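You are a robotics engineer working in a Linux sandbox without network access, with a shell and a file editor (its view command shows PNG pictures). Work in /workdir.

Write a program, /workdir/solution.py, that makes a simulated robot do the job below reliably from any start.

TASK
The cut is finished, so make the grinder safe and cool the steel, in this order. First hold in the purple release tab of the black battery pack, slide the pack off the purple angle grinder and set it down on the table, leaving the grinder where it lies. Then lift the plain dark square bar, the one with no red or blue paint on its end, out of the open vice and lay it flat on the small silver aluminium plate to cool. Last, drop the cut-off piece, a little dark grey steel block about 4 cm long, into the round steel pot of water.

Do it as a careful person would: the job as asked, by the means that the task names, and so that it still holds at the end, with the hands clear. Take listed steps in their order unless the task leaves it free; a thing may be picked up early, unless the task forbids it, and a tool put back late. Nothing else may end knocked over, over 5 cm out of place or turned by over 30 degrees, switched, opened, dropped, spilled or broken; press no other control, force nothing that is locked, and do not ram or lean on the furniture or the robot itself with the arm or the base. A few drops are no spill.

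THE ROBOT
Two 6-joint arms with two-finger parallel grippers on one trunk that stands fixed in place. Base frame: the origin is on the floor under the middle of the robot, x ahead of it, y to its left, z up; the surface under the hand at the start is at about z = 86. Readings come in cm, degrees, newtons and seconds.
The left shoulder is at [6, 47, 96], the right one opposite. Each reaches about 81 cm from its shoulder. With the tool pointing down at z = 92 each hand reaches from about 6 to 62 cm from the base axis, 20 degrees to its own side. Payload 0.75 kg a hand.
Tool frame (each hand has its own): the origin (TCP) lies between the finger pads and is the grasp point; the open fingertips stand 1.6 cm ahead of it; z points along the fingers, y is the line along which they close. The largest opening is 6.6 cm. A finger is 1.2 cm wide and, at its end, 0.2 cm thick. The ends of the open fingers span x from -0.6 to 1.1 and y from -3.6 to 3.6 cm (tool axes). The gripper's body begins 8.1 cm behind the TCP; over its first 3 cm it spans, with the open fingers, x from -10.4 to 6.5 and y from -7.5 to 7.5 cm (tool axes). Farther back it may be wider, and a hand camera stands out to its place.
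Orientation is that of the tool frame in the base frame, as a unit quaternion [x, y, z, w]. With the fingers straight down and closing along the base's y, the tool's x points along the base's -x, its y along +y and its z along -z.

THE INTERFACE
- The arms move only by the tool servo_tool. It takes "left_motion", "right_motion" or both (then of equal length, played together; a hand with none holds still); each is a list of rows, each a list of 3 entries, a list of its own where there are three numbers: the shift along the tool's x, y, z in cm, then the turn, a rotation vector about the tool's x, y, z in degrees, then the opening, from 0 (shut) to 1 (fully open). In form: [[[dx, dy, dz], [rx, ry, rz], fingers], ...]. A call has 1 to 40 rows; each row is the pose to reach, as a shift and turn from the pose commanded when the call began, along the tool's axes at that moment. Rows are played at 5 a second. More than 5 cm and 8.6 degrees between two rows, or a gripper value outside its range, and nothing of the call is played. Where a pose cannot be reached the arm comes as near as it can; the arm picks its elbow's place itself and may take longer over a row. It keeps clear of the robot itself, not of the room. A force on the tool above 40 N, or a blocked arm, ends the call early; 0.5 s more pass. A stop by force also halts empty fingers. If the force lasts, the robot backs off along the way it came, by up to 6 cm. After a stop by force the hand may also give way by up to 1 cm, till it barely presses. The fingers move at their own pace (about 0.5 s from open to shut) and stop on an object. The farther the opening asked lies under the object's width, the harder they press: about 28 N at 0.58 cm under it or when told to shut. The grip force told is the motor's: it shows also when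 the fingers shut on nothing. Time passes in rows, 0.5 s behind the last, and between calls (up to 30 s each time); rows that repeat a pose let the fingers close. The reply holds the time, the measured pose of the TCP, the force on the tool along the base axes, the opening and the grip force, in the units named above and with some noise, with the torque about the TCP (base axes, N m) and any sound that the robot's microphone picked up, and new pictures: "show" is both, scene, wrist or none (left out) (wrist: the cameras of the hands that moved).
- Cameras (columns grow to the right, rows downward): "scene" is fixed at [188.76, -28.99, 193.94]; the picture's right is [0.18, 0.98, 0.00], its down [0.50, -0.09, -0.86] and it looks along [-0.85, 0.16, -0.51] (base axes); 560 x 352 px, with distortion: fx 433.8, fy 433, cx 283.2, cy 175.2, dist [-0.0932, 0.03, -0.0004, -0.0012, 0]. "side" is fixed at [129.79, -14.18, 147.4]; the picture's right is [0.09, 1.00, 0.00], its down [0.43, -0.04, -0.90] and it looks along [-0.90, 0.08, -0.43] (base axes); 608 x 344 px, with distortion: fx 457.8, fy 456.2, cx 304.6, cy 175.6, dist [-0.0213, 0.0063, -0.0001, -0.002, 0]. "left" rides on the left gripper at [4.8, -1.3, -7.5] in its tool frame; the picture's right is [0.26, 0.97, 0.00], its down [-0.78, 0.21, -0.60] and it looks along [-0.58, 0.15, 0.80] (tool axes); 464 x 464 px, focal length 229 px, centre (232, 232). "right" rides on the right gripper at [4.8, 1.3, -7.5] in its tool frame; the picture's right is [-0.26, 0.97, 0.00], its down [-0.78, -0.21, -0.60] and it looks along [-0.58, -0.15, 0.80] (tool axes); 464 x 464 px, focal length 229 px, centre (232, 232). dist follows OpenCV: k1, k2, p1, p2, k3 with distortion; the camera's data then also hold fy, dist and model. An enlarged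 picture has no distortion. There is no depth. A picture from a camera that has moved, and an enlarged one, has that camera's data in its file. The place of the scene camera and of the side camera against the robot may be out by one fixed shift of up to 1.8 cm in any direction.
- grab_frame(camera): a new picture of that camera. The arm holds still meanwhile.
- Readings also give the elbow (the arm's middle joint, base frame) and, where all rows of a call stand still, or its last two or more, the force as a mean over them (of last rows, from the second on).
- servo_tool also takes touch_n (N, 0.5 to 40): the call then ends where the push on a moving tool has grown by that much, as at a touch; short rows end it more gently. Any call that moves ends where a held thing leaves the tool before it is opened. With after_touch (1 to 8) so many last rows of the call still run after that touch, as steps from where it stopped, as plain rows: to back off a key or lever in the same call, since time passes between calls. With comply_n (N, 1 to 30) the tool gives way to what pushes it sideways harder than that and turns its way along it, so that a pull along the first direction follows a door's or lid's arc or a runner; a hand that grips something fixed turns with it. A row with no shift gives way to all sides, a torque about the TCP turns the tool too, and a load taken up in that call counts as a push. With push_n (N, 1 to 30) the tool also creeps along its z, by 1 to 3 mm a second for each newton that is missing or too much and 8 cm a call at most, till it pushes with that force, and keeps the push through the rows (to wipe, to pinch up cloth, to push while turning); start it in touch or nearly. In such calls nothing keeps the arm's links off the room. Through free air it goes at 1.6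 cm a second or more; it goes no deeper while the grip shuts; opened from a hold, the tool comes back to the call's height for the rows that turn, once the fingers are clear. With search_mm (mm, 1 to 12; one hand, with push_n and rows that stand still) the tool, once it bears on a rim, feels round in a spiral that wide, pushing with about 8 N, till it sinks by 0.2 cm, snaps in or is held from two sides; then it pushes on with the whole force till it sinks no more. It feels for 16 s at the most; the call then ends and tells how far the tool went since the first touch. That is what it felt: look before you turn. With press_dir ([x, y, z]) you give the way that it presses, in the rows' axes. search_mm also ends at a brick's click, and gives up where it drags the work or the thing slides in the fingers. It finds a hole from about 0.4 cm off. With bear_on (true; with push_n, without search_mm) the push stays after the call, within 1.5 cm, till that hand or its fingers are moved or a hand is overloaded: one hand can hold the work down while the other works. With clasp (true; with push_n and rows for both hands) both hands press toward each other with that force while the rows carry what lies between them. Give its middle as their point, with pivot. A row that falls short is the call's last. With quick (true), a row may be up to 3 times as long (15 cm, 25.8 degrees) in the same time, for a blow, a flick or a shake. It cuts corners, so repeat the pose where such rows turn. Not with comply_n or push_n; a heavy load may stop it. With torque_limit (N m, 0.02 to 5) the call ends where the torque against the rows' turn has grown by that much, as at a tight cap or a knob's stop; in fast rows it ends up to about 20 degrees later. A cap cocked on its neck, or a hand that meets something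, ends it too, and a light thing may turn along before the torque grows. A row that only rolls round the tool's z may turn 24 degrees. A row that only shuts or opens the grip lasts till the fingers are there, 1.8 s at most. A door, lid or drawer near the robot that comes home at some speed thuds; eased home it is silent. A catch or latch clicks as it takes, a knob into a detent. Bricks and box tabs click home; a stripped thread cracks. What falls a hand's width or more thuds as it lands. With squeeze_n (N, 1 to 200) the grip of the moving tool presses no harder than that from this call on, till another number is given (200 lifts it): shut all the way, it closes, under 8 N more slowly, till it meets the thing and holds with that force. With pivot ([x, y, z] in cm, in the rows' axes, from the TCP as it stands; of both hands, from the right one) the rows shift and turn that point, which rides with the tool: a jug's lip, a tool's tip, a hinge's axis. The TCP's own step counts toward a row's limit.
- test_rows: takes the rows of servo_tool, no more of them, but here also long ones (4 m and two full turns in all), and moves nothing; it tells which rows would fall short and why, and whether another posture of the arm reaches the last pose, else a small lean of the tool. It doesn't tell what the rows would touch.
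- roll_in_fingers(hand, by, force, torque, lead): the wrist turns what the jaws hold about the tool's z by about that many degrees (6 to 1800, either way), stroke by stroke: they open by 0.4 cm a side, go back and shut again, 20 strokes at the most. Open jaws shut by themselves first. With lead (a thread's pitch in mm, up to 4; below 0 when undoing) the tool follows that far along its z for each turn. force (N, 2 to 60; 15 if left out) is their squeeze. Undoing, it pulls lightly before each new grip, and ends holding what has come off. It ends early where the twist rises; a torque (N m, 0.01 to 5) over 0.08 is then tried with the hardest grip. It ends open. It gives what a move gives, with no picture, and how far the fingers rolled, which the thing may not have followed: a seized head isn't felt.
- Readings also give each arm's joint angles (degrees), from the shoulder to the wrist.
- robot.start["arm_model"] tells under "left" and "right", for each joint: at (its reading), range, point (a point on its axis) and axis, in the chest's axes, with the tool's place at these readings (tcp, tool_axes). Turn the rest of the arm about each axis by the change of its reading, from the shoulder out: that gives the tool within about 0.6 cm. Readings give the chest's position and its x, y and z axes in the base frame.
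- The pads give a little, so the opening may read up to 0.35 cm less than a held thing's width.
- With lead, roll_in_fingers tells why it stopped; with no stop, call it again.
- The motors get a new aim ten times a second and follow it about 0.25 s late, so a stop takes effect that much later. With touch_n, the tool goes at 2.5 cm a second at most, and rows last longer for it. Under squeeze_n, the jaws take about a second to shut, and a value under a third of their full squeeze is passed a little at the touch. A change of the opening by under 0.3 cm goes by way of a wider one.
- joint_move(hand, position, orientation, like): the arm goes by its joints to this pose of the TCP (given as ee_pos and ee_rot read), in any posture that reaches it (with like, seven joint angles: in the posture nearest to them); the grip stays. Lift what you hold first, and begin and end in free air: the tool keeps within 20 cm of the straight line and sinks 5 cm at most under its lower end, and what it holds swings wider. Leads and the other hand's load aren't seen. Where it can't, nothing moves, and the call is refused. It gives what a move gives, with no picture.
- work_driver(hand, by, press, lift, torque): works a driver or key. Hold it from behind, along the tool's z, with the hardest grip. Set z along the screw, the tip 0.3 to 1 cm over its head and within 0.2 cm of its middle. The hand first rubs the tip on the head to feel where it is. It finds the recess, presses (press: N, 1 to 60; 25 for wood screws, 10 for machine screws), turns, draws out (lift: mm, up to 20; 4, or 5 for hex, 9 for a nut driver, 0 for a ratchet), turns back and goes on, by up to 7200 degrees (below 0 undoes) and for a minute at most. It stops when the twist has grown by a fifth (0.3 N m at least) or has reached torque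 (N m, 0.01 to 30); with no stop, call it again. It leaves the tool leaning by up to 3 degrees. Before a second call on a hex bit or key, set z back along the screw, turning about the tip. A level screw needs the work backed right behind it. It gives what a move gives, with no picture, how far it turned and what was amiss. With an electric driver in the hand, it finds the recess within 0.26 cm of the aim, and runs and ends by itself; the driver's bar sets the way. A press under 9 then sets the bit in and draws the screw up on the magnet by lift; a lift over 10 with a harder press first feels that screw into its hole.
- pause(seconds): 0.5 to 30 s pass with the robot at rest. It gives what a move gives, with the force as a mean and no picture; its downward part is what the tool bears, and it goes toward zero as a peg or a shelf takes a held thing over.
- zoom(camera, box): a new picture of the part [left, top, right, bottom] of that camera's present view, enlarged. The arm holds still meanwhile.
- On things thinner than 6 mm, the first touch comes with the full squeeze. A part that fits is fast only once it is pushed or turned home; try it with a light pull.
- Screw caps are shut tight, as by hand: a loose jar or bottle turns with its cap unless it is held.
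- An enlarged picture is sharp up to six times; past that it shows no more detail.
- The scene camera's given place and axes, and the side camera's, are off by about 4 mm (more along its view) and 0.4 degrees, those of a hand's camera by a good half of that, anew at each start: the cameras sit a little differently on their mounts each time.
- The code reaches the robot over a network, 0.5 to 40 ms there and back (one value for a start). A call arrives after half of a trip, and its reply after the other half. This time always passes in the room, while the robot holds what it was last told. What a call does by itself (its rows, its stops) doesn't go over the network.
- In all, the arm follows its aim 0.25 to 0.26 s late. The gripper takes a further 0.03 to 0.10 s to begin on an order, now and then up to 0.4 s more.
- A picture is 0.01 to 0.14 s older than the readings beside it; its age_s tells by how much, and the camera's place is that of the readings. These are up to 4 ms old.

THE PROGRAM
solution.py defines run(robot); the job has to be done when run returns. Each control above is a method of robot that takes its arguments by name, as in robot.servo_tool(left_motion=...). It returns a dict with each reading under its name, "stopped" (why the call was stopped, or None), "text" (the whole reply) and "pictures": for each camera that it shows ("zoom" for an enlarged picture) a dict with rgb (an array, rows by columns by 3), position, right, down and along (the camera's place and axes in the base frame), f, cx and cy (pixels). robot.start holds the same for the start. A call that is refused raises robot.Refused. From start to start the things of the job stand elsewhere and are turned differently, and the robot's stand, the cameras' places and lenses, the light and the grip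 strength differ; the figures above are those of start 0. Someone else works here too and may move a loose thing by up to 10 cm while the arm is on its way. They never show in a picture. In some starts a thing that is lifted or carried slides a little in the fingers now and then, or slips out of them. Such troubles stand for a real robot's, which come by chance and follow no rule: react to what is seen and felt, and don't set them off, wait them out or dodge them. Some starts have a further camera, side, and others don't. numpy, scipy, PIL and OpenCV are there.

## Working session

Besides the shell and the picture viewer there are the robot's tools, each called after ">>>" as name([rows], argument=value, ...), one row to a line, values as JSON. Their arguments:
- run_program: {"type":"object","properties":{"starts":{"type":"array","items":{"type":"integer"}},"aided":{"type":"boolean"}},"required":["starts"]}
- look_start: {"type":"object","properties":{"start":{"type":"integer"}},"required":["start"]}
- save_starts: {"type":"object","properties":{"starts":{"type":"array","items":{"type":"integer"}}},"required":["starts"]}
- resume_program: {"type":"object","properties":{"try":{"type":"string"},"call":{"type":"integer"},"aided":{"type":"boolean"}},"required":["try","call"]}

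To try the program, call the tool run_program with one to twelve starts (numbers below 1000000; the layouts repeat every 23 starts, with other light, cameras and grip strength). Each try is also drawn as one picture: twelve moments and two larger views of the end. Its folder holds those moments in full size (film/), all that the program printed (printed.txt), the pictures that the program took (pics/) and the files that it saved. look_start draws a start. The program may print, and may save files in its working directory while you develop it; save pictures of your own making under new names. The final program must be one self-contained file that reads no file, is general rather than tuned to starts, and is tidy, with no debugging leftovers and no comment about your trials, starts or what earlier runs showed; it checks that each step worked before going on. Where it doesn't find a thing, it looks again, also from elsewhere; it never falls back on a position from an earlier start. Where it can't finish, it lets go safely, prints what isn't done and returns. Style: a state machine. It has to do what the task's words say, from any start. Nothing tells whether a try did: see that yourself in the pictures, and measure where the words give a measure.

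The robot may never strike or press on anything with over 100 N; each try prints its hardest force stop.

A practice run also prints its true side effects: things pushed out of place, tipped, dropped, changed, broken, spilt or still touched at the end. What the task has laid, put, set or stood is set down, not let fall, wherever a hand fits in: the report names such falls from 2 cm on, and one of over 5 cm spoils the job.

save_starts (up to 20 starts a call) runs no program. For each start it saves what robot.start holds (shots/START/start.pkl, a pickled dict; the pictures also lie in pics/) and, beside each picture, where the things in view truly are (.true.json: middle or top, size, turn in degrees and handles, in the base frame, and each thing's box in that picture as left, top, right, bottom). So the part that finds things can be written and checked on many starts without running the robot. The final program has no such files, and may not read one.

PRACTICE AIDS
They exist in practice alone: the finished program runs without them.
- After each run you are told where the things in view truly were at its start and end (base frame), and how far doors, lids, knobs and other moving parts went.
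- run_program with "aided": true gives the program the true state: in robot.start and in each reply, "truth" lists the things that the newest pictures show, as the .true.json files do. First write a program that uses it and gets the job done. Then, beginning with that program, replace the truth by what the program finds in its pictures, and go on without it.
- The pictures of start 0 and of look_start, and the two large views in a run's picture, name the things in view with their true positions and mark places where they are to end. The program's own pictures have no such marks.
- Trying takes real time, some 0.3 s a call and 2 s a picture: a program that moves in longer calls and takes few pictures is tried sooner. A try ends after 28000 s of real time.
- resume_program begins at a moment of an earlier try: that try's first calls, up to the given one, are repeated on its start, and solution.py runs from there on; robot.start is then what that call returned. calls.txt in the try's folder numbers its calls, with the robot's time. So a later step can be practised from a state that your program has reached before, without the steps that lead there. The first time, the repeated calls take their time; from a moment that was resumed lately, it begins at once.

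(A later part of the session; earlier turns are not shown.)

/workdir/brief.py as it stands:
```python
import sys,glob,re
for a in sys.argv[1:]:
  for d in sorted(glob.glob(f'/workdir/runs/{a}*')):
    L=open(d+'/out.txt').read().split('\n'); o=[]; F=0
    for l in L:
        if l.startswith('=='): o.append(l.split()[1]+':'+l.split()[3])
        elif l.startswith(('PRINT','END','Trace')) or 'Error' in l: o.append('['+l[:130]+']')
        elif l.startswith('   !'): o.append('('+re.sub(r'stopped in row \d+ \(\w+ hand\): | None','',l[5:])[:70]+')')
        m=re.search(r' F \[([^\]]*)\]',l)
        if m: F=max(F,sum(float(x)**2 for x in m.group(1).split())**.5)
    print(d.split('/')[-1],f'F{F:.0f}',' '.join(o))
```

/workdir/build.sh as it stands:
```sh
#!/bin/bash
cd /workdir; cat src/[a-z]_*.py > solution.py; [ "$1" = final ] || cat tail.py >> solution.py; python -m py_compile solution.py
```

>>> run_program(starts=[300,301,302,303,304,305,306,307,308,309], aided=true)

```text
start 300: the program ran to its end; ended at 283 s after 132 calls; force stops 0; side effects: none; picture: runs/069_start300/film.png
truly, at the start (base frame, cm): angle grinder middle [52.4, -34.7, 90.8], turned 0.0 degrees; square steel bar middle [47.6, -7.5, 95.1], turned 90.0 degrees; aluminium coupon middle [53.0, 28.3, 86.2], turned -53.0 degrees; steel sample middle [30.8, 10.0, 86.6], turned 132.0 degrees; quench pot middle [33.0, -10.0, 92.5], turned 90.0 degrees; battery release tab middle [35.5, -30.5, 96.2], turned to -0.0 degrees (shut 0.0, open 14.0); battery pack middle [38.3, -30.5, 92.1], turned 0.0 degrees; ear defenders middle [40.0, 60.0, 90.1], turned 90.0 degrees; vice jaw middle [54.0, -10.0, 92.5], slid to 3.0 (shut 0.0, open 3.2); cut-off disc middle [65.4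, -30.5, 94.3], turned to 0.0 degrees (shut 0.0, open 360.0)
truly, at the end (base frame, cm): angle grinder middle [53.2, -34.6, 90.8], turned 0.0 degrees; square steel bar middle [53.2, 28.3, 87.0], turned 128.0 degrees; aluminium coupon middle [53.2, 28.3, 86.2], turned -53.0 degrees; steel sample middle [34.8, -12.9, 87.0], turned 123.0 degrees; quench pot middle [33.0, -10.0, 92.5], turned 90.0 degrees; battery release tab middle [33.4, -42.1, 95.3], turned to -0.0 degrees (shut 0.0, open 14.0); battery pack middle [36.2, -42.2, 91.2], turned 0.0 degrees; ear defenders middle [40.0, 60.0, 90.1], turned 90.0 degrees; grinder switch middle [55.4, -33.9, 89.6], slid to 0.0 (shut 0.0, open 1.2)
truly, parts that move: battery release tab turns from 0 (shut) to 14 (open) degrees: -0 at the start, -0 to 14 on the way, -0 at the end; vice jaw slides from 0 (shut) to 32 (open) mm: 30 at the start, 30 to 30 on the way, 30 at the end; cut-off disc turns from 0 (shut) to 360 (open) degrees: 0 at the start, 0 to 0 on the way, -0 at the end; vice screw handle turns from 0 (shut) to 2880 (open) degrees: 2700 at the start, 2700 to 2700 on the way, 2700 at the end; grinder switch slides from 0 (shut) to 12 (open) mm: 0 at the start, 0 to 0 on the way, 0 at the end

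start 301: the program ran to its end; ended at 268 s after 130 calls; force stops 0; side effects: none; picture: runs/069_start301/film.png
truly, at the start (base frame, cm): angle grinder middle [52.4, -29.7, 90.8], turned 0.0 degrees; square steel bar middle [47.6, -2.5, 95.1], turned 90.0 degrees; aluminium coupon middle [42.8, 28.5, 86.2], turned -66.0 degrees; steel sample middle [39.0, 14.8, 86.6], turned 155.0 degrees; quench pot middle [33.0, -5.0, 92.5], turned 90.0 degrees; battery release tab middle [35.5, -25.5, 96.2], turned to -0.0 degrees (shut 0.0, open 14.0); battery pack middle [38.3, -25.5, 92.1], turned 0.0 degrees; ear defenders middle [40.0, 65.0, 90.1], turned 90.0 degrees; vice jaw middle [54.0, -5.0, 92.5], slid to 3.0 (shut 0.0, open 3.2)
truly, at the end (base frame, cm): angle grinder middle [52.8, -29.6, 90.8], turned 0.0 degrees; square steel bar middle [43.1, 28.4, 87.0], turned 115.0 degrees; aluminium coupon middle [43.0, 28.5, 86.2], turned -66.0 degrees; steel sample middle [33.2, -7.9, 87.0], turned -173.0 degrees; quench pot middle [33.0, -5.0, 92.5], turned 90.0 degrees; battery release tab middle [33.4, -37.2, 95.3], turned to -0.0 degrees (shut 0.0, open 14.0); battery pack middle [36.2, -37.2, 91.2], turned 0.0 degrees; ear defenders middle [40.0, 65.0, 90.1], turned 90.0 degrees
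truly, parts that move: battery release tab turns from 0 (shut) to 14 (open) degrees: -0 at the start, -0 to 14 on the way, -0 at the end; vice jaw slides from 0 (shut) to 32 (open) mm: 30 at the start, 30 to 30 on the way, 30 at the end; cut-off disc turns from 0 (shut) to 360 (open) degrees: 0 at the start, 0 to 0 on the way, -0 at the end; vice screw handle turns from 0 (shut) to 2880 (open) degrees: 2700 at the start, 2700 to 2700 on the way, 2700 at the end; grinder switch slides from 0 (shut) to 12 (open) mm: 0 at the start, 0 to 0 on the way, 0 at the end

start 302: the program ran to its end; ended at 260 s after 127 calls; force stops 0; side effects: none; picture: runs/069_start302/film.png
truly, at the start (base frame, cm): angle grinder middle [52.4, -24.7, 90.8], turned 0.0 degrees; square steel bar middle [47.6, 2.5, 95.1], turned 90.0 degrees; aluminium coupon middle [38.4, 27.3, 86.2], turned 172.0 degrees; steel sample middle [38.4, 10.5, 86.6], turned 120.0 degrees; quench pot middle [33.0, 0.0, 92.5], turned 90.0 degrees; battery release tab middle [35.5, -20.5, 96.2], turned to -0.0 degrees (shut 0.0, open 14.0); battery pack middle [38.3, -20.5, 92.1], turned 0.0 degrees; ear defenders middle [40.0, 70.0, 90.1], turned 90.0 degrees; vice jaw middle [54.0, 0.0, 92.5], slid to 3.0 (shut 0.0, open 3.2)
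truly, at the end (base frame, cm): angle grinder middle [52.9, -24.6, 90.8], turned 0.0 degrees; square steel bar middle [38.5, 27.4, 87.0], turned -8.0 degrees; aluminium coupon middle [38.4, 27.4, 86.2], turned 173.0 degrees; steel sample middle [32.7, 0.6, 87.0], turned 118.0 degrees; quench pot middle [33.0, 0.0, 92.5], turned 90.0 degrees; battery release tab middle [33.5, -31.8, 95.3], turned to -0.0 degrees (shut 0.0, open 14.0); battery pack middle [36.3, -31.8, 91.2], turned 0.0 degrees; ear defenders middle [40.0, 70.0, 90.1], turned 90.0 degrees
truly, parts that move: battery release tab turns from 0 (shut) to 14 (open) degrees: -0 at the start, -0 to 14 on the way, -0 at the end; vice jaw slides from 0 (shut) to 32 (open) mm: 30 at the start, 30 to 30 on the way, 30 at the end; grinder switch slides from 0 (shut) to 12 (open) mm: 0 at the start, 0 to 0 on the way, 0 at the end; cut-off disc turns from 0 (shut) to 360 (open) degrees: 0 at the start, 0 to 0 on the way, -0 at the end; vice screw handle turns from 0 (shut) to 2880 (open) degrees: 2700 at the start, 2700 to 2700 on the way, 2700 at the end

start 303: the program ran to its end; ended at 248 s after 123 calls; force stops 0; side effects: none; picture: runs/069_start303/film.png
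truly, at the start (base frame, cm): angle grinder middle [52.4, -24.7, 90.8], turned 0.0 degrees; square steel bar middle [47.6, 2.5, 95.1], turned 90.0 degrees; aluminium coupon middle [43.1, 33.2, 86.2], turned 97.0 degrees; steel sample middle [35.0, 15.3, 86.6], turned -30.0 degrees; quench pot middle [33.0, 0.0, 92.5], turned 90.0 degrees; battery release tab middle [35.5, -20.5, 96.2], turned to -0.0 degrees (shut 0.0, open 14.0); battery pack middle [38.3, -20.5, 92.1], turned 0.0 degrees; vice jaw middle [54.0, 0.0, 92.5], slid to 3.0 (shut 0.0, open 3.2)
truly, at the end (base frame, cm): angle grinder middle [52.7, -24.6, 90.8], turned 0.0 degrees; square steel bar middle [43.0, 32.8, 87.0], turned 114.0 degrees; aluminium coupon middle [42.6, 32.7, 86.2], turned 99.0 degrees; steel sample middle [33.1, 0.0, 87.0], turned -34.0 degrees; quench pot middle [33.0, 0.0, 92.5], turned 90.0 degrees; battery release tab middle [34.2, -31.5, 95.3], turned to -0.0 degrees (shut 0.0, open 14.0); battery pack middle [37.0, -31.5, 91.2], turned 0.0 degrees; ear defenders middle [40.0, 70.0, 90.1], turned 90.0 degrees
truly, parts that move: battery release tab turns from 0 (shut) to 14 (open) degrees: -0 at the start, -0 to 14 on the way, -0 at the end; vice jaw slides from 0 (shut) to 32 (open) mm: 30 at the start, 30 to 30 on the way, 30 at the end; grinder switch slides from 0 (shut) to 12 (open) mm: 0 at the start, 0 to 0 on the way, 0 at the end; cut-off disc turns from 0 (shut) to 360 (open) degrees: 0 at the start, 0 to 0 on the way, 0 at the end; vice screw handle turns from 0 (shut) to 2880 (open) degrees: 2700 at the start, 2700 to 2700 on the way, 2700 at the end

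start 304: the program ran to its end; ended at 234 s after 119 calls; force stops 0; side effects: none; picture: runs/069_start304/film.png
truly, at the start (base frame, cm): angle grinder middle [52.4, -24.7, 90.8], turned 0.0 degrees; square steel bar middle [47.6, 2.5, 95.1], turned 90.0 degrees; aluminium coupon middle [42.0, 30.0, 86.2], turned -53.0 degrees; steel sample middle [30.9, 12.7, 86.6], turned 156.0 degrees; quench pot middle [33.0, 0.0, 92.5], turned 90.0 degrees; ear defenders middle [40.0, 70.0, 90.1], turned 90.0 degrees
truly, at the end (base frame, cm): angle grinder middle [52.8, -24.6, 90.8], turned 0.0 degrees; square steel bar middle [42.4, 29.9, 87.0], turned 129.0 degrees; aluminium coupon middle [41.9, 29.5, 86.2], turned -51.0 degrees; steel sample middle [30.9, 12.7, 86.6], turned 156.0 degrees; quench pot middle [33.0, 0.0, 92.5], turned 90.0 degrees; battery release tab middle [36.0, -32.0, 95.3], turned to -0.0 degrees (shut 0.0, open 14.0); battery pack middle [38.8, -32.0, 91.2], turned 0.0 degrees; ear defenders middle [40.0, 70.0, 90.1], turned 90.0 degrees
truly, parts that move: grinder switch slides from 0 (shut) to 12 (open) mm: 0 at the start, 0 to 0 on the way, 0 at the end; cut-off disc turns from 0 (shut) to 360 (open) degrees: 0 at the start, 0 to 0 on the way, -0 at the end; vice jaw slides from 0 (shut) to 32 (open) mm: 30 at the start, 30 to 30 on the way, 30 at the end; vice screw handle turns from 0 (shut) to 2880 (open) degrees: 2700 at the start, 2700 to 2700 on the way, 2700 at the end; battery release tab turns from 0 (shut) to 14 (open) degrees: -0 at the start, -0 to 14 on the way, -0 at the end
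grip_piece: there is no way to grip the piece
grip_piece: there is no way to grip the piece
grip_piece: there is no way to grip the piece
grip_piece: there is no way to grip the piece
grip_piece: there is no way to grip the piece
grip_piece: there is no way to grip the piece
grip_piece: there is no way to grip the piece
grip_piece: there is no way to grip the piece
Not done: the piece is not in the pot

start 305: the program ran to its end; ended at 245 s after 121 calls; force stops 0; side effects: none; picture: runs/069_start305/film.png
truly, at the start (base frame, cm): angle grinder middle [52.4, -24.7, 90.8], turned 0.0 degrees; square steel bar middle [47.6, 2.5, 95.1], turned 90.0 degrees; aluminium coupon middle [48.0, 21.3, 86.2], turned -54.0 degrees; steel sample middle [36.9, 11.1, 86.6], turned -76.0 degrees; quench pot middle [33.0, 0.0, 92.5], turned 90.0 degrees; battery release tab middle [35.5, -20.5, 96.2], turned to -0.0 degrees (shut 0.0, open 14.0); battery pack middle [38.3, -20.5, 92.1], turned 0.0 degrees; grinder switch middle [54.6, -23.9, 89.6], slid to 0.0 (shut 0.0, open 1.2); ear defenders middle [40.0, 70.0, 90.1], turned 90.0 degrees; vice jaw middle [54.0, 0.0, 92.5], slid to 3.0 (shut 0.0, open 3.2); cut-off disc middle [65.4, -20.5, 94.3], turned to 0.0 degrees (shut 0.0, open 360.0)
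truly, at the end (base frame, cm): angle grinder middle [52.8, -24.6, 90.8], turned 0.0 degrees; square steel bar middle [48.3, 21.1, 87.0], turned 126.0 degrees; aluminium coupon middle [48.2, 21.2, 86.2], turned -55.0 degrees; quench pot middle [33.0, 0.0, 92.5], turned 90.0 degrees; battery release tab middle [36.4, -31.9, 95.3], turned to -0.0 degrees (shut 0.0, open 14.0); battery pack middle [39.2, -31.9, 91.2], turned 0.0 degrees; ear defenders middle [40.0, 70.0, 90.1], turned 90.0 degrees
truly, parts that move: battery release tab turns from 0 (shut) to 14 (open) degrees: -0 at the start, -0 to 14 on the way, -0 at the end; grinder switch slides from 0 (shut) to 12 (open) mm: 0 at the start, 0 to 0 on the way, 0 at the end; vice jaw slides from 0 (shut) to 32 (open) mm: 30 at the start, 30 to 30 on the way, 30 at the end; cut-off disc turns from 0 (shut) to 360 (open) degrees: 0 at the start, 0 to 0 on the way, 0 at the end; vice screw handle turns from 0 (shut) to 2880 (open) degrees: 2700 at the start, 2700 to 2700 on the way, 2700 at the end

start 306: the program ran to its end; ended at 249 s after 126 calls; force stops 0; side effects: none; picture: runs/069_start306/film.png
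truly, at the start (base frame, cm): angle grinder middle [52.4, -24.7, 90.8], turned 0.0 degrees; square steel bar middle [47.6, 2.5, 95.1], turned 90.0 degrees; aluminium coupon middle [37.0, 24.1, 86.2], turned -167.0 degrees; steel sample middle [38.0, 10.1, 86.6], turned 66.0 degrees; quench pot middle [33.0, 0.0, 92.5], turned 90.0 degrees; battery release tab middle [35.5, -20.5, 96.2], turned to -0.0 degrees (shut 0.0, open 14.0); battery pack middle [38.3, -20.5, 92.1], turned 0.0 degrees; ear defenders middle [40.0, 70.0, 90.1], turned 90.0 degrees; vice jaw middle [54.0, 0.0, 92.5], slid to 3.0 (shut 0.0, open 3.2)
truly, at the end (base frame, cm): angle grinder middle [52.9, -24.5, 90.8], turned -1.0 degrees; square steel bar middle [36.9, 24.2, 87.0], turned 60.0 degrees; aluminium coupon middle [36.6, 24.3, 86.2], turned -165.0 degrees; steel sample middle [33.1, 0.1, 87.0], turned 90.0 degrees; quench pot middle [33.0, 0.0, 92.5], turned 90.0 degrees; battery release tab middle [34.1, -31.6, 95.3], turned to -0.0 degrees (shut 0.0, open 14.0); battery pack middle [36.8, -31.6, 91.2], turned 0.0 degrees; ear defenders middle [40.0, 70.0, 90.1], turned 90.0 degrees
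truly, parts that move: battery release tab turns from 0 (shut) to 14 (open) degrees: -0 at the start, -0 to 14 on the way, -0 at the end; vice jaw slides from 0 (shut) to 32 (open) mm: 30 at the start, 30 to 30 on the way, 30 at the end; grinder switch slides from 0 (shut) to 12 (open) mm: 0 at the start, 0 to 0 on the way, 0 at the end; cut-off disc turns from 0 (shut) to 360 (open) degrees: 0 at the start, 0 to 0 on the way, 0 at the end; vice screw handle turns from 0 (shut) to 2880 (open) degrees: 2700 at the start, 2700 to 2700 on the way, 2700 at the end

start 307: the program ran to its end; ended at 386 s after 204 calls; force stops 0; side effects: none; picture: runs/069_start307/film.png
truly, at the start (base frame, cm): angle grinder middle [52.4, -24.7, 90.8], turned 0.0 degrees; square steel bar middle [47.6, 2.5, 95.1], turned 90.0 degrees; aluminium coupon middle [39.0, 33.5, 86.2], turned 140.0 degrees; steel sample middle [38.2, 12.7, 86.6], turned -120.0 degrees; quench pot middle [33.0, 0.0, 92.5], turned 90.0 degrees; battery release tab middle [35.5, -20.5, 96.2], turned to -0.0 degrees (shut 0.0, open 14.0); battery pack middle [38.3, -20.5, 92.1], turned 0.0 degrees; ear defenders middle [40.0, 70.0, 90.1], turned 90.0 degrees; vice jaw middle [54.0, 0.0, 92.5], slid to 3.0 (shut 0.0, open 3.2)
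truly, at the end (base frame, cm): angle grinder middle [53.3, -24.5, 90.8], turned -1.0 degrees; square steel bar middle [39.1, 33.1, 87.0], turned 140.0 degrees; aluminium coupon middle [38.9, 33.0, 86.2], turned 142.0 degrees; steel sample middle [32.8, 0.4, 87.0], turned 118.0 degrees; quench pot middle [33.0, 0.0, 92.5], turned 90.0 degrees; battery release tab middle [32.4, -31.7, 95.3], turned to -0.0 degrees (shut 0.0, open 14.0); battery pack middle [35.2, -31.6, 91.2], turned 1.0 degrees; ear defenders middle [40.0, 70.0, 90.1], turned 90.0 degrees
truly, parts that move: battery release tab turns from 0 (shut) to 14 (open) degrees: -0 at the start, -0 to 14 on the way, -0 at the end; vice jaw slides from 0 (shut) to 32 (open) mm: 30 at the start, 30 to 30 on the way, 30 at the end; cut-off disc turns from 0 (shut) to 360 (open) degrees: 0 at the start, 0 to 0 on the way, -0 at the end; vice screw handle turns from 0 (shut) to 2880 (open) degrees: 2700 at the start, 2700 to 2700 on the way, 2700 at the end; grinder switch slides from 0 (shut) to 12 (open) mm: 0 at the start, 0 to 0 on the way, 0 at the end
slide_pack: the pack still hangs on the grinder
slide_pack: stopped in row 11 (right hand): the held thing left the tool; the commanded pose is now the measured one
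drop_piece: stopped in row 14 (left hand): the held thing left the tool; the commanded pose is now the measured one

start 308: the program ran to its end; ended at 283 s after 133 calls; force stops 0; side effects: none; picture: runs/069_start308/film.png
truly, at the start (base frame, cm): angle grinder middle [52.4, -24.7, 90.8], turned 0.0 degrees; square steel bar middle [47.6, 2.5, 95.1], turned 90.0 degrees; aluminium coupon middle [41.9, 35.0, 86.2], turned 85.0 degrees; steel sample middle [29.8, 12.6, 86.6], turned -42.0 degrees; quench pot middle [33.0, 0.0, 92.5], turned 90.0 degrees; battery release tab middle [35.5, -20.5, 96.2], turned to -0.0 degrees (shut 0.0, open 14.0); battery pack middle [38.3, -20.5, 92.1], turned 0.0 degrees; vice jaw middle [54.0, 0.0, 92.5], slid to 3.0 (shut 0.0, open 3.2)
truly, at the end (base frame, cm): angle grinder middle [53.0, -24.5, 90.8], turned -1.0 degrees; square steel bar middle [41.9, 34.6, 87.0], turned 85.0 degrees; aluminium coupon middle [41.9, 35.0, 86.2], turned 85.0 degrees; steel sample middle [32.6, 0.7, 87.0], turned -55.0 degrees; quench pot middle [33.0, 0.0, 92.5], turned 90.0 degrees; battery release tab middle [33.7, -31.6, 95.3], turned to -0.0 degrees (shut 0.0, open 14.0); battery pack middle [36.5, -31.5, 91.2], turned 1.0 degrees; ear defenders middle [40.0, 70.0, 90.1], turned 90.0 degrees
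truly, parts that move: battery release tab turns from 0 (shut) to 14 (open) degrees: -0 at the start, -0 to 14 on the way, -0 at the end; vice jaw slides from 0 (shut) to 32 (open) mm: 30 at the start, 30 to 30 on the way, 30 at the end; grinder switch slides from 0 (shut) to 12 (open) mm: 0 at the start, 0 to 0 on the way, 0 at the end; cut-off disc turns from 0 (shut) to 360 (open) degrees: 0 at the start, 0 to 0 on the way, 0 at the end; vice screw handle turns from 0 (shut) to 2880 (open) degrees: 2700 at the start, 2700 to 2700 on the way, 2700 at the end
grip_piece: the piece is no longer there

start 309: the program ran to its end; ended at 268 s after 120 calls; force stops 0; side effects: none; picture: runs/069_start309/film.png
truly, at the start (base frame, cm): angle grinder middle [52.4, -34.7, 90.8], turned 0.0 degrees; square steel bar middle [47.6, -7.5, 95.1], turned 90.0 degrees; aluminium coupon middle [51.2, 21.6, 86.2], turned 50.0 degrees; steel sample middle [33.5, 15.0, 86.6], turned 58.0 degrees; quench pot middle [33.0, -10.0, 92.5], turned 90.0 degrees; battery release tab middle [35.5, -30.5, 96.2], turned to -0.0 degrees (shut 0.0, open 14.0); battery pack middle [38.3, -30.5, 92.1], turned 0.0 degrees; ear defenders middle [40.0, 60.0, 90.1], turned 90.0 degrees; vice jaw middle [54.0, -10.0, 92.5], slid to 3.0 (shut 0.0, open 3.2); grinder switch middle [54.6, -33.9, 89.6], slid to 0.0 (shut 0.0, open 1.2); cut-off disc middle [65.4, -30.5, 94.3], turned to 0.0 degrees (shut 0.0, open 360.0); vice screw handle middle [65.0, -10.0, 91.6], turned to 2700.0 degrees (shut 0.0, open 2880.0)
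truly, at the end (base frame, cm): angle grinder middle [52.7, -34.6, 90.8], turned 0.0 degrees; square steel bar middle [50.9, 21.3, 87.0], turned 65.0 degrees; aluminium coupon middle [51.1, 21.6, 86.2], turned 50.0 degrees; steel sample middle [33.9, -11.8, 87.0], turned 121.0 degrees; quench pot middle [33.0, -10.0, 92.5], turned 90.0 degrees; battery release tab middle [35.5, -42.5, 95.3], turned to -0.0 degrees (shut 0.0, open 14.0); battery pack middle [38.3, -42.5, 91.2], turned 1.0 degrees; ear defenders middle [40.0, 60.0, 90.1], turned 90.0 degrees; grinder switch middle [54.9, -33.8, 89.6], slid to 0.0 (shut 0.0, open 1.2)
truly, parts that move: battery release tab turns from 0 (shut) to 14 (open) degrees: -0 at the start, -0 to 14 on the way, -0 at the end; vice jaw slides from 0 (shut) to 32 (open) mm: 30 at the start, 30 to 30 on the way, 30 at the end; grinder switch slides from 0 (shut) to 12 (open) mm: 0 at the start, 0 to 0 on the way, 0 at the end; cut-off disc turns from 0 (shut) to 360 (open) degrees: 0 at the start, 0 to 0 on the way, -0 at the end; vice screw handle turns from 0 (shut) to 2880 (open) degrees: 2700 at the start, 2700 to 2700 on the way, 2700 at the end
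```

```bash
cd /workdir && python brief.py 069_start304 069_start307 069_start305 | cut -c1-900; awk '/== find_piece/{p=1} p' runs/069_start304/out.txt | cut -c1-200 | head -40; grep "view" runs/069_start304/out.txt | tail -8 | cut -c1-200; grep "^   leads" runs/069_start304/out.txt | head -12 | cut -c1-160
```

```text
069_start304 F26 survey:0 find_pack:4 plan_pack:6 grip_pack:11 (21 click) free_pack:21 (24 pop) slide_pack:24 set_pack:30 check_pack:40 find_bar:42 grip_bar:44 lay_bar:61 check_bar:80 find_piece:82 grip_piece:94 [PRINT grip_piece: there is no way to grip the piece] recover:94 find_piece:95 grip_piece:97 [PRINT grip_piece: there is no way to grip the piece] recover:97 find_piece:98 grip_piece:100 [PRINT grip_piece: there is no way to grip the piece] recover:100 find_piece:101 grip_piece:103 [PRINT grip_piece: there is no way to grip the piece] recover:103 find_piece:104 grip_piece:106 [PRINT grip_piece: there is no way to grip the piece] recover:106 find_piece:107 grip_piece:109 [PRINT grip_piece: there is no way to grip the piece] recover:109 find_piece:110 grip_piece:112 [PRINT grip_piece: there is no way to grip the piece] recover:112 find_piece:113 grip_piece:115 [PRINT grip_piece: th
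069_start307 F33 survey:0 find_pack:4 plan_pack:6 grip_pack:14 (25 click) free_pack:25 (29 pop) slide_pack:29 (30 snap) [PRINT slide_pack: the pack still hangs on the grinder] recover:34 find_pack:41 check_pack:41 plan_pack:43 grip_pack:43 (54 click) free_pack:54 (57 pop) slide_pack:57 (59 the held thing left the tool; the commanded pose is now the measure) [PRINT slide_pack: stopped in row 11 (right hand): the held thing left the tool; the commanded pose is now the measured one] recover:59 find_pack:61 check_pack:61 plan_pack:65 grip_pack:65 (74 click) free_pack:74 slide_pack:74 set_pack:80 check_pack:92 find_bar:94 grip_bar:96 lay_bar:113 check_bar:132 find_piece:134 grip_piece:134 drop_piece:145 (148 the held thing left the tool; the commanded pose is now the measur) [PRINT drop_piece: stopped in row 14 (left hand): the held thing left the tool; the commanded pose is now the measured 
069_start305 F26 survey:0 find_pack:4 plan_pack:6 grip_pack:14 (25 click) free_pack:25 (28 pop) slide_pack:28 set_pack:34 check_pack:44 find_bar:46 grip_bar:48 lay_bar:65 check_bar:84 find_piece:86 grip_piece:86 drop_piece:94 check_piece:108 finish:119 [END t 525]
== find_piece call 82 t 359
   firm piece False 0.00 0.00 [ 33.6  -35.67   8.61]
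   view 33 call 84 scene vice 0.77/87 grind 0.58/118 pack 0.83/16
   view 34 call 84 side vice 0.75/268 pot 0.79/9 piece 0.46/13 grind 0.61/148 pack 0.85/94
   firm piece False 0.46 0.00 [ 33.61 -35.66   9.11]
   go right [ 55.63 -28.08 103.85] z [ 0.3   0.17 -0.94] q [ 17.  20.  68.   8.  75. -11.] err [-0.24 -0.33  0.08]
   view 35 call 89 scene vice 0.79/87 grind 0.57/117
   view 36 call 89 side vice 0.75/269 pot 0.80/9 piece 0.52/12 grind 0.61/148 pack 0.80/69
   view 37 call 89 right vice 0.82/29 piece 0.26/10 grind 0.72/77 [ 1.64  0.14  0.3  -3.8  -3.02  0.19] 0.37
   firm piece False 0.41 0.08 [ 33.74 -35.58   9.7 ]
   leads piece 0.48[ 21.87 -35.62   9.72] 0.44[ 33.81 -35.42   9.  ] 0.40[ 27.77 -35.26  29.71]
   sees piece False 0.41 [ 33.74 -35.58   9.7 ]
   go right [ 54.19 -22.96 103.8 ] z [ 0.64  0.   -0.77] q [  32.   14.   84.  -24.   53. -134.] err [-0.03  0.02  0.02]
   view 38 call 94 scene vice 0.78/87 grind 0.59/118 pack 0.86/16
   view 39 call 94 side vice 0.75/269 pot 0.80/9 grind 0.61/148 pack 0.83/94
   view 40 call 94 right vice 0.71/38 pot 0.87/2 grind 0.63/159 pack 0.76/32 [ 1.5   0.15  0.25 -3.67 -3.03 -0.04] 0.32
   leads piece 0.53[ 33.87 -35.56  11.14] 0.49[ 21.85 -35.4    1.87] 0.37[ 33.13 -27.31  82.58]
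   sees piece True 0.61 [ 34.07 -35.59   8.72]
   firm piece True 0.61 0.00 [ 34.07 -35.59   8.72]
== grip_piece call 94 t 400
   grip None
PRINT grip_piece: there is no way to grip the piece
== recover call 94 t 402
      grip 3.40 3.35
   let go
== find_piece call 95 t 406
   view 41 call 97 scene vice 0.80/82 grind 0.61/118 pack 0.84/14
   view 42 call 97 side vice 0.75/267 pot 0.81/10 grind 0.62/147 pack 0.85/94 piece 0.73/14
   firm piece True 0.73 0.00 [ 34.06 -35.59   8.78]
== grip_piece call 97 t 409
   grip None
PRINT grip_piece: there is no way to grip the piece
== recover call 97 t 417
      grip 3.40 3.35
   let go
== find_piece call 98 t 420
   view 43 call 100 scene vice 0.80/83 grind 0.59/117 pack 0.84/15
   view 44 call 100 side vice 0.75/267 pot 0.79/10 grind 0.63/147 pack 0.85/94 piece 0.72/14
   firm piece True 0.72 0.00 [ 34.06 -35.59   8.75]
== grip_piece call 100 t 423
   view 47 call 106 scene vice 0.81/83 grind 0.61/117 pack 0.82/15
   view 48 call 106 side vice 0.75/267 pot 0.81/10 grind 0.63/147 pack 0.85/94 piece 0.72/14
   view 49 call 109 scene vice 0.81/83 grind 0.61/117 pack 0.84/15
   view 50 call 109 side vice 0.74/267 pot 0.81/10 grind 0.63/147 pack 0.85/94 piece 0.73/14
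   view 51 call 112 scene vice 0.81/83 grind 0.61/117 pack 0.84/15
   view 52 call 112 side vice 0.74/267 pot 0.80/10 grind 0.63/147 pack 0.85/94 piece 0.74/14
   view 53 call 115 scene vice 0.81/83 grind 0.61/117 pack 0.86/15
   view 54 call 115 side vice 0.75/267 pot 0.80/10 grind 0.63/147 pack 0.85/94 piece 0.72/14
   leads grinder with pack 0.54[ 52.38 -20.39   0.9 ] 0.39[ 23.66 -17.92 170.3 ] 0.37[  24.11  -22.12 -175.69]
   leads vice 0.64[53.15 -0.11  0.  ] 0.37[ 47.45  -0.05 179.87] 0.27[  50.51   -0.23 -174.02]
   leads pot 0.65[ 0.93 -0.15  0.  ]
   leads bar 0.82[0.73 0.03 0.16]
   leads plate 0.88[ 0.73 -0.03  0.58] 0.47[  0.41  -3.47 -87.77] 0.45[29.49 -7.11 54.8 ]
   leads piece 0.71[ 33.47 -35.61   9.  ] 0.68[ 0.65 -0.05 -1.71] 0.62[ 43.67  35.19 -63.86]
   leads piece 0.48[ 21.87 -35.62   9.72] 0.44[ 33.81 -35.42   9.  ] 0.40[ 27.77 -35.26  29.71]
   leads piece 0.53[ 33.87 -35.56  11.14] 0.49[ 21.85 -35.4    1.87] 0.37[ 33.13 -27.31  82.58]
```

```bash
cd /workdir && ./build.sh final && md5sum solution.py final_059.py && wc -l src/*.py && ls runs | tail -25 && ls runs/069_start304 | head -80
```

```text
0571f554c7c846bfdc91ce1c979faeef  solution.py
0571f554c7c846bfdc91ce1c979faeef  final_059.py
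  175 src/a_geom.py
   85 src/b_things.py
  183 src/c_vision.py
  189 src/d_arm.py
  255 src/e_world.py
  185 src/f_plan.py
  206 src/g_look.py
  353 src/h_job.py
 1631 total
059_start227
059_start228
059_start229
059_start230
059_start231
059_start232
060_start228
061_start231
062_start232
063_start232
064_start232
065_start232
066_start232
067_start220
068_start232
069_start300
069_start301
069_start302
069_start303
069_start304
069_start305
069_start306
069_start307
069_start308
069_start309
calls.txt
film
film.png
log.pkl
o000.jpg
o001.jpg
o002.jpg
o003.jpg
o004.jpg
o005.jpg
o006.jpg
o007.jpg
o008.jpg
o009.jpg
o010.jpg
o011.jpg
o012.jpg
o013.jpg
o014.jpg
o015.jpg
o016.jpg
o017.jpg
o018.jpg
o019.jpg
o020.jpg
o021.jpg
o022.jpg
o023.jpg
o024.jpg
o025.jpg
o026.jpg
o027.jpg
o028.jpg
o029.jpg
o030.jpg
o031.jpg
o032.jpg
o033.jpg
o034.jpg
o035.jpg
o036.jpg
o037.jpg
o038.jpg
o039.jpg
o040.jpg
o041.jpg
o042.jpg
o043.jpg
o044.jpg
o045.jpg
o046.jpg
o047.jpg
o048.jpg
o049.jpg
o050.jpg
o051.jpg
o052.jpg
o053.jpg
o054.jpg
out.txt
pics
printed.txt
solution.py
```

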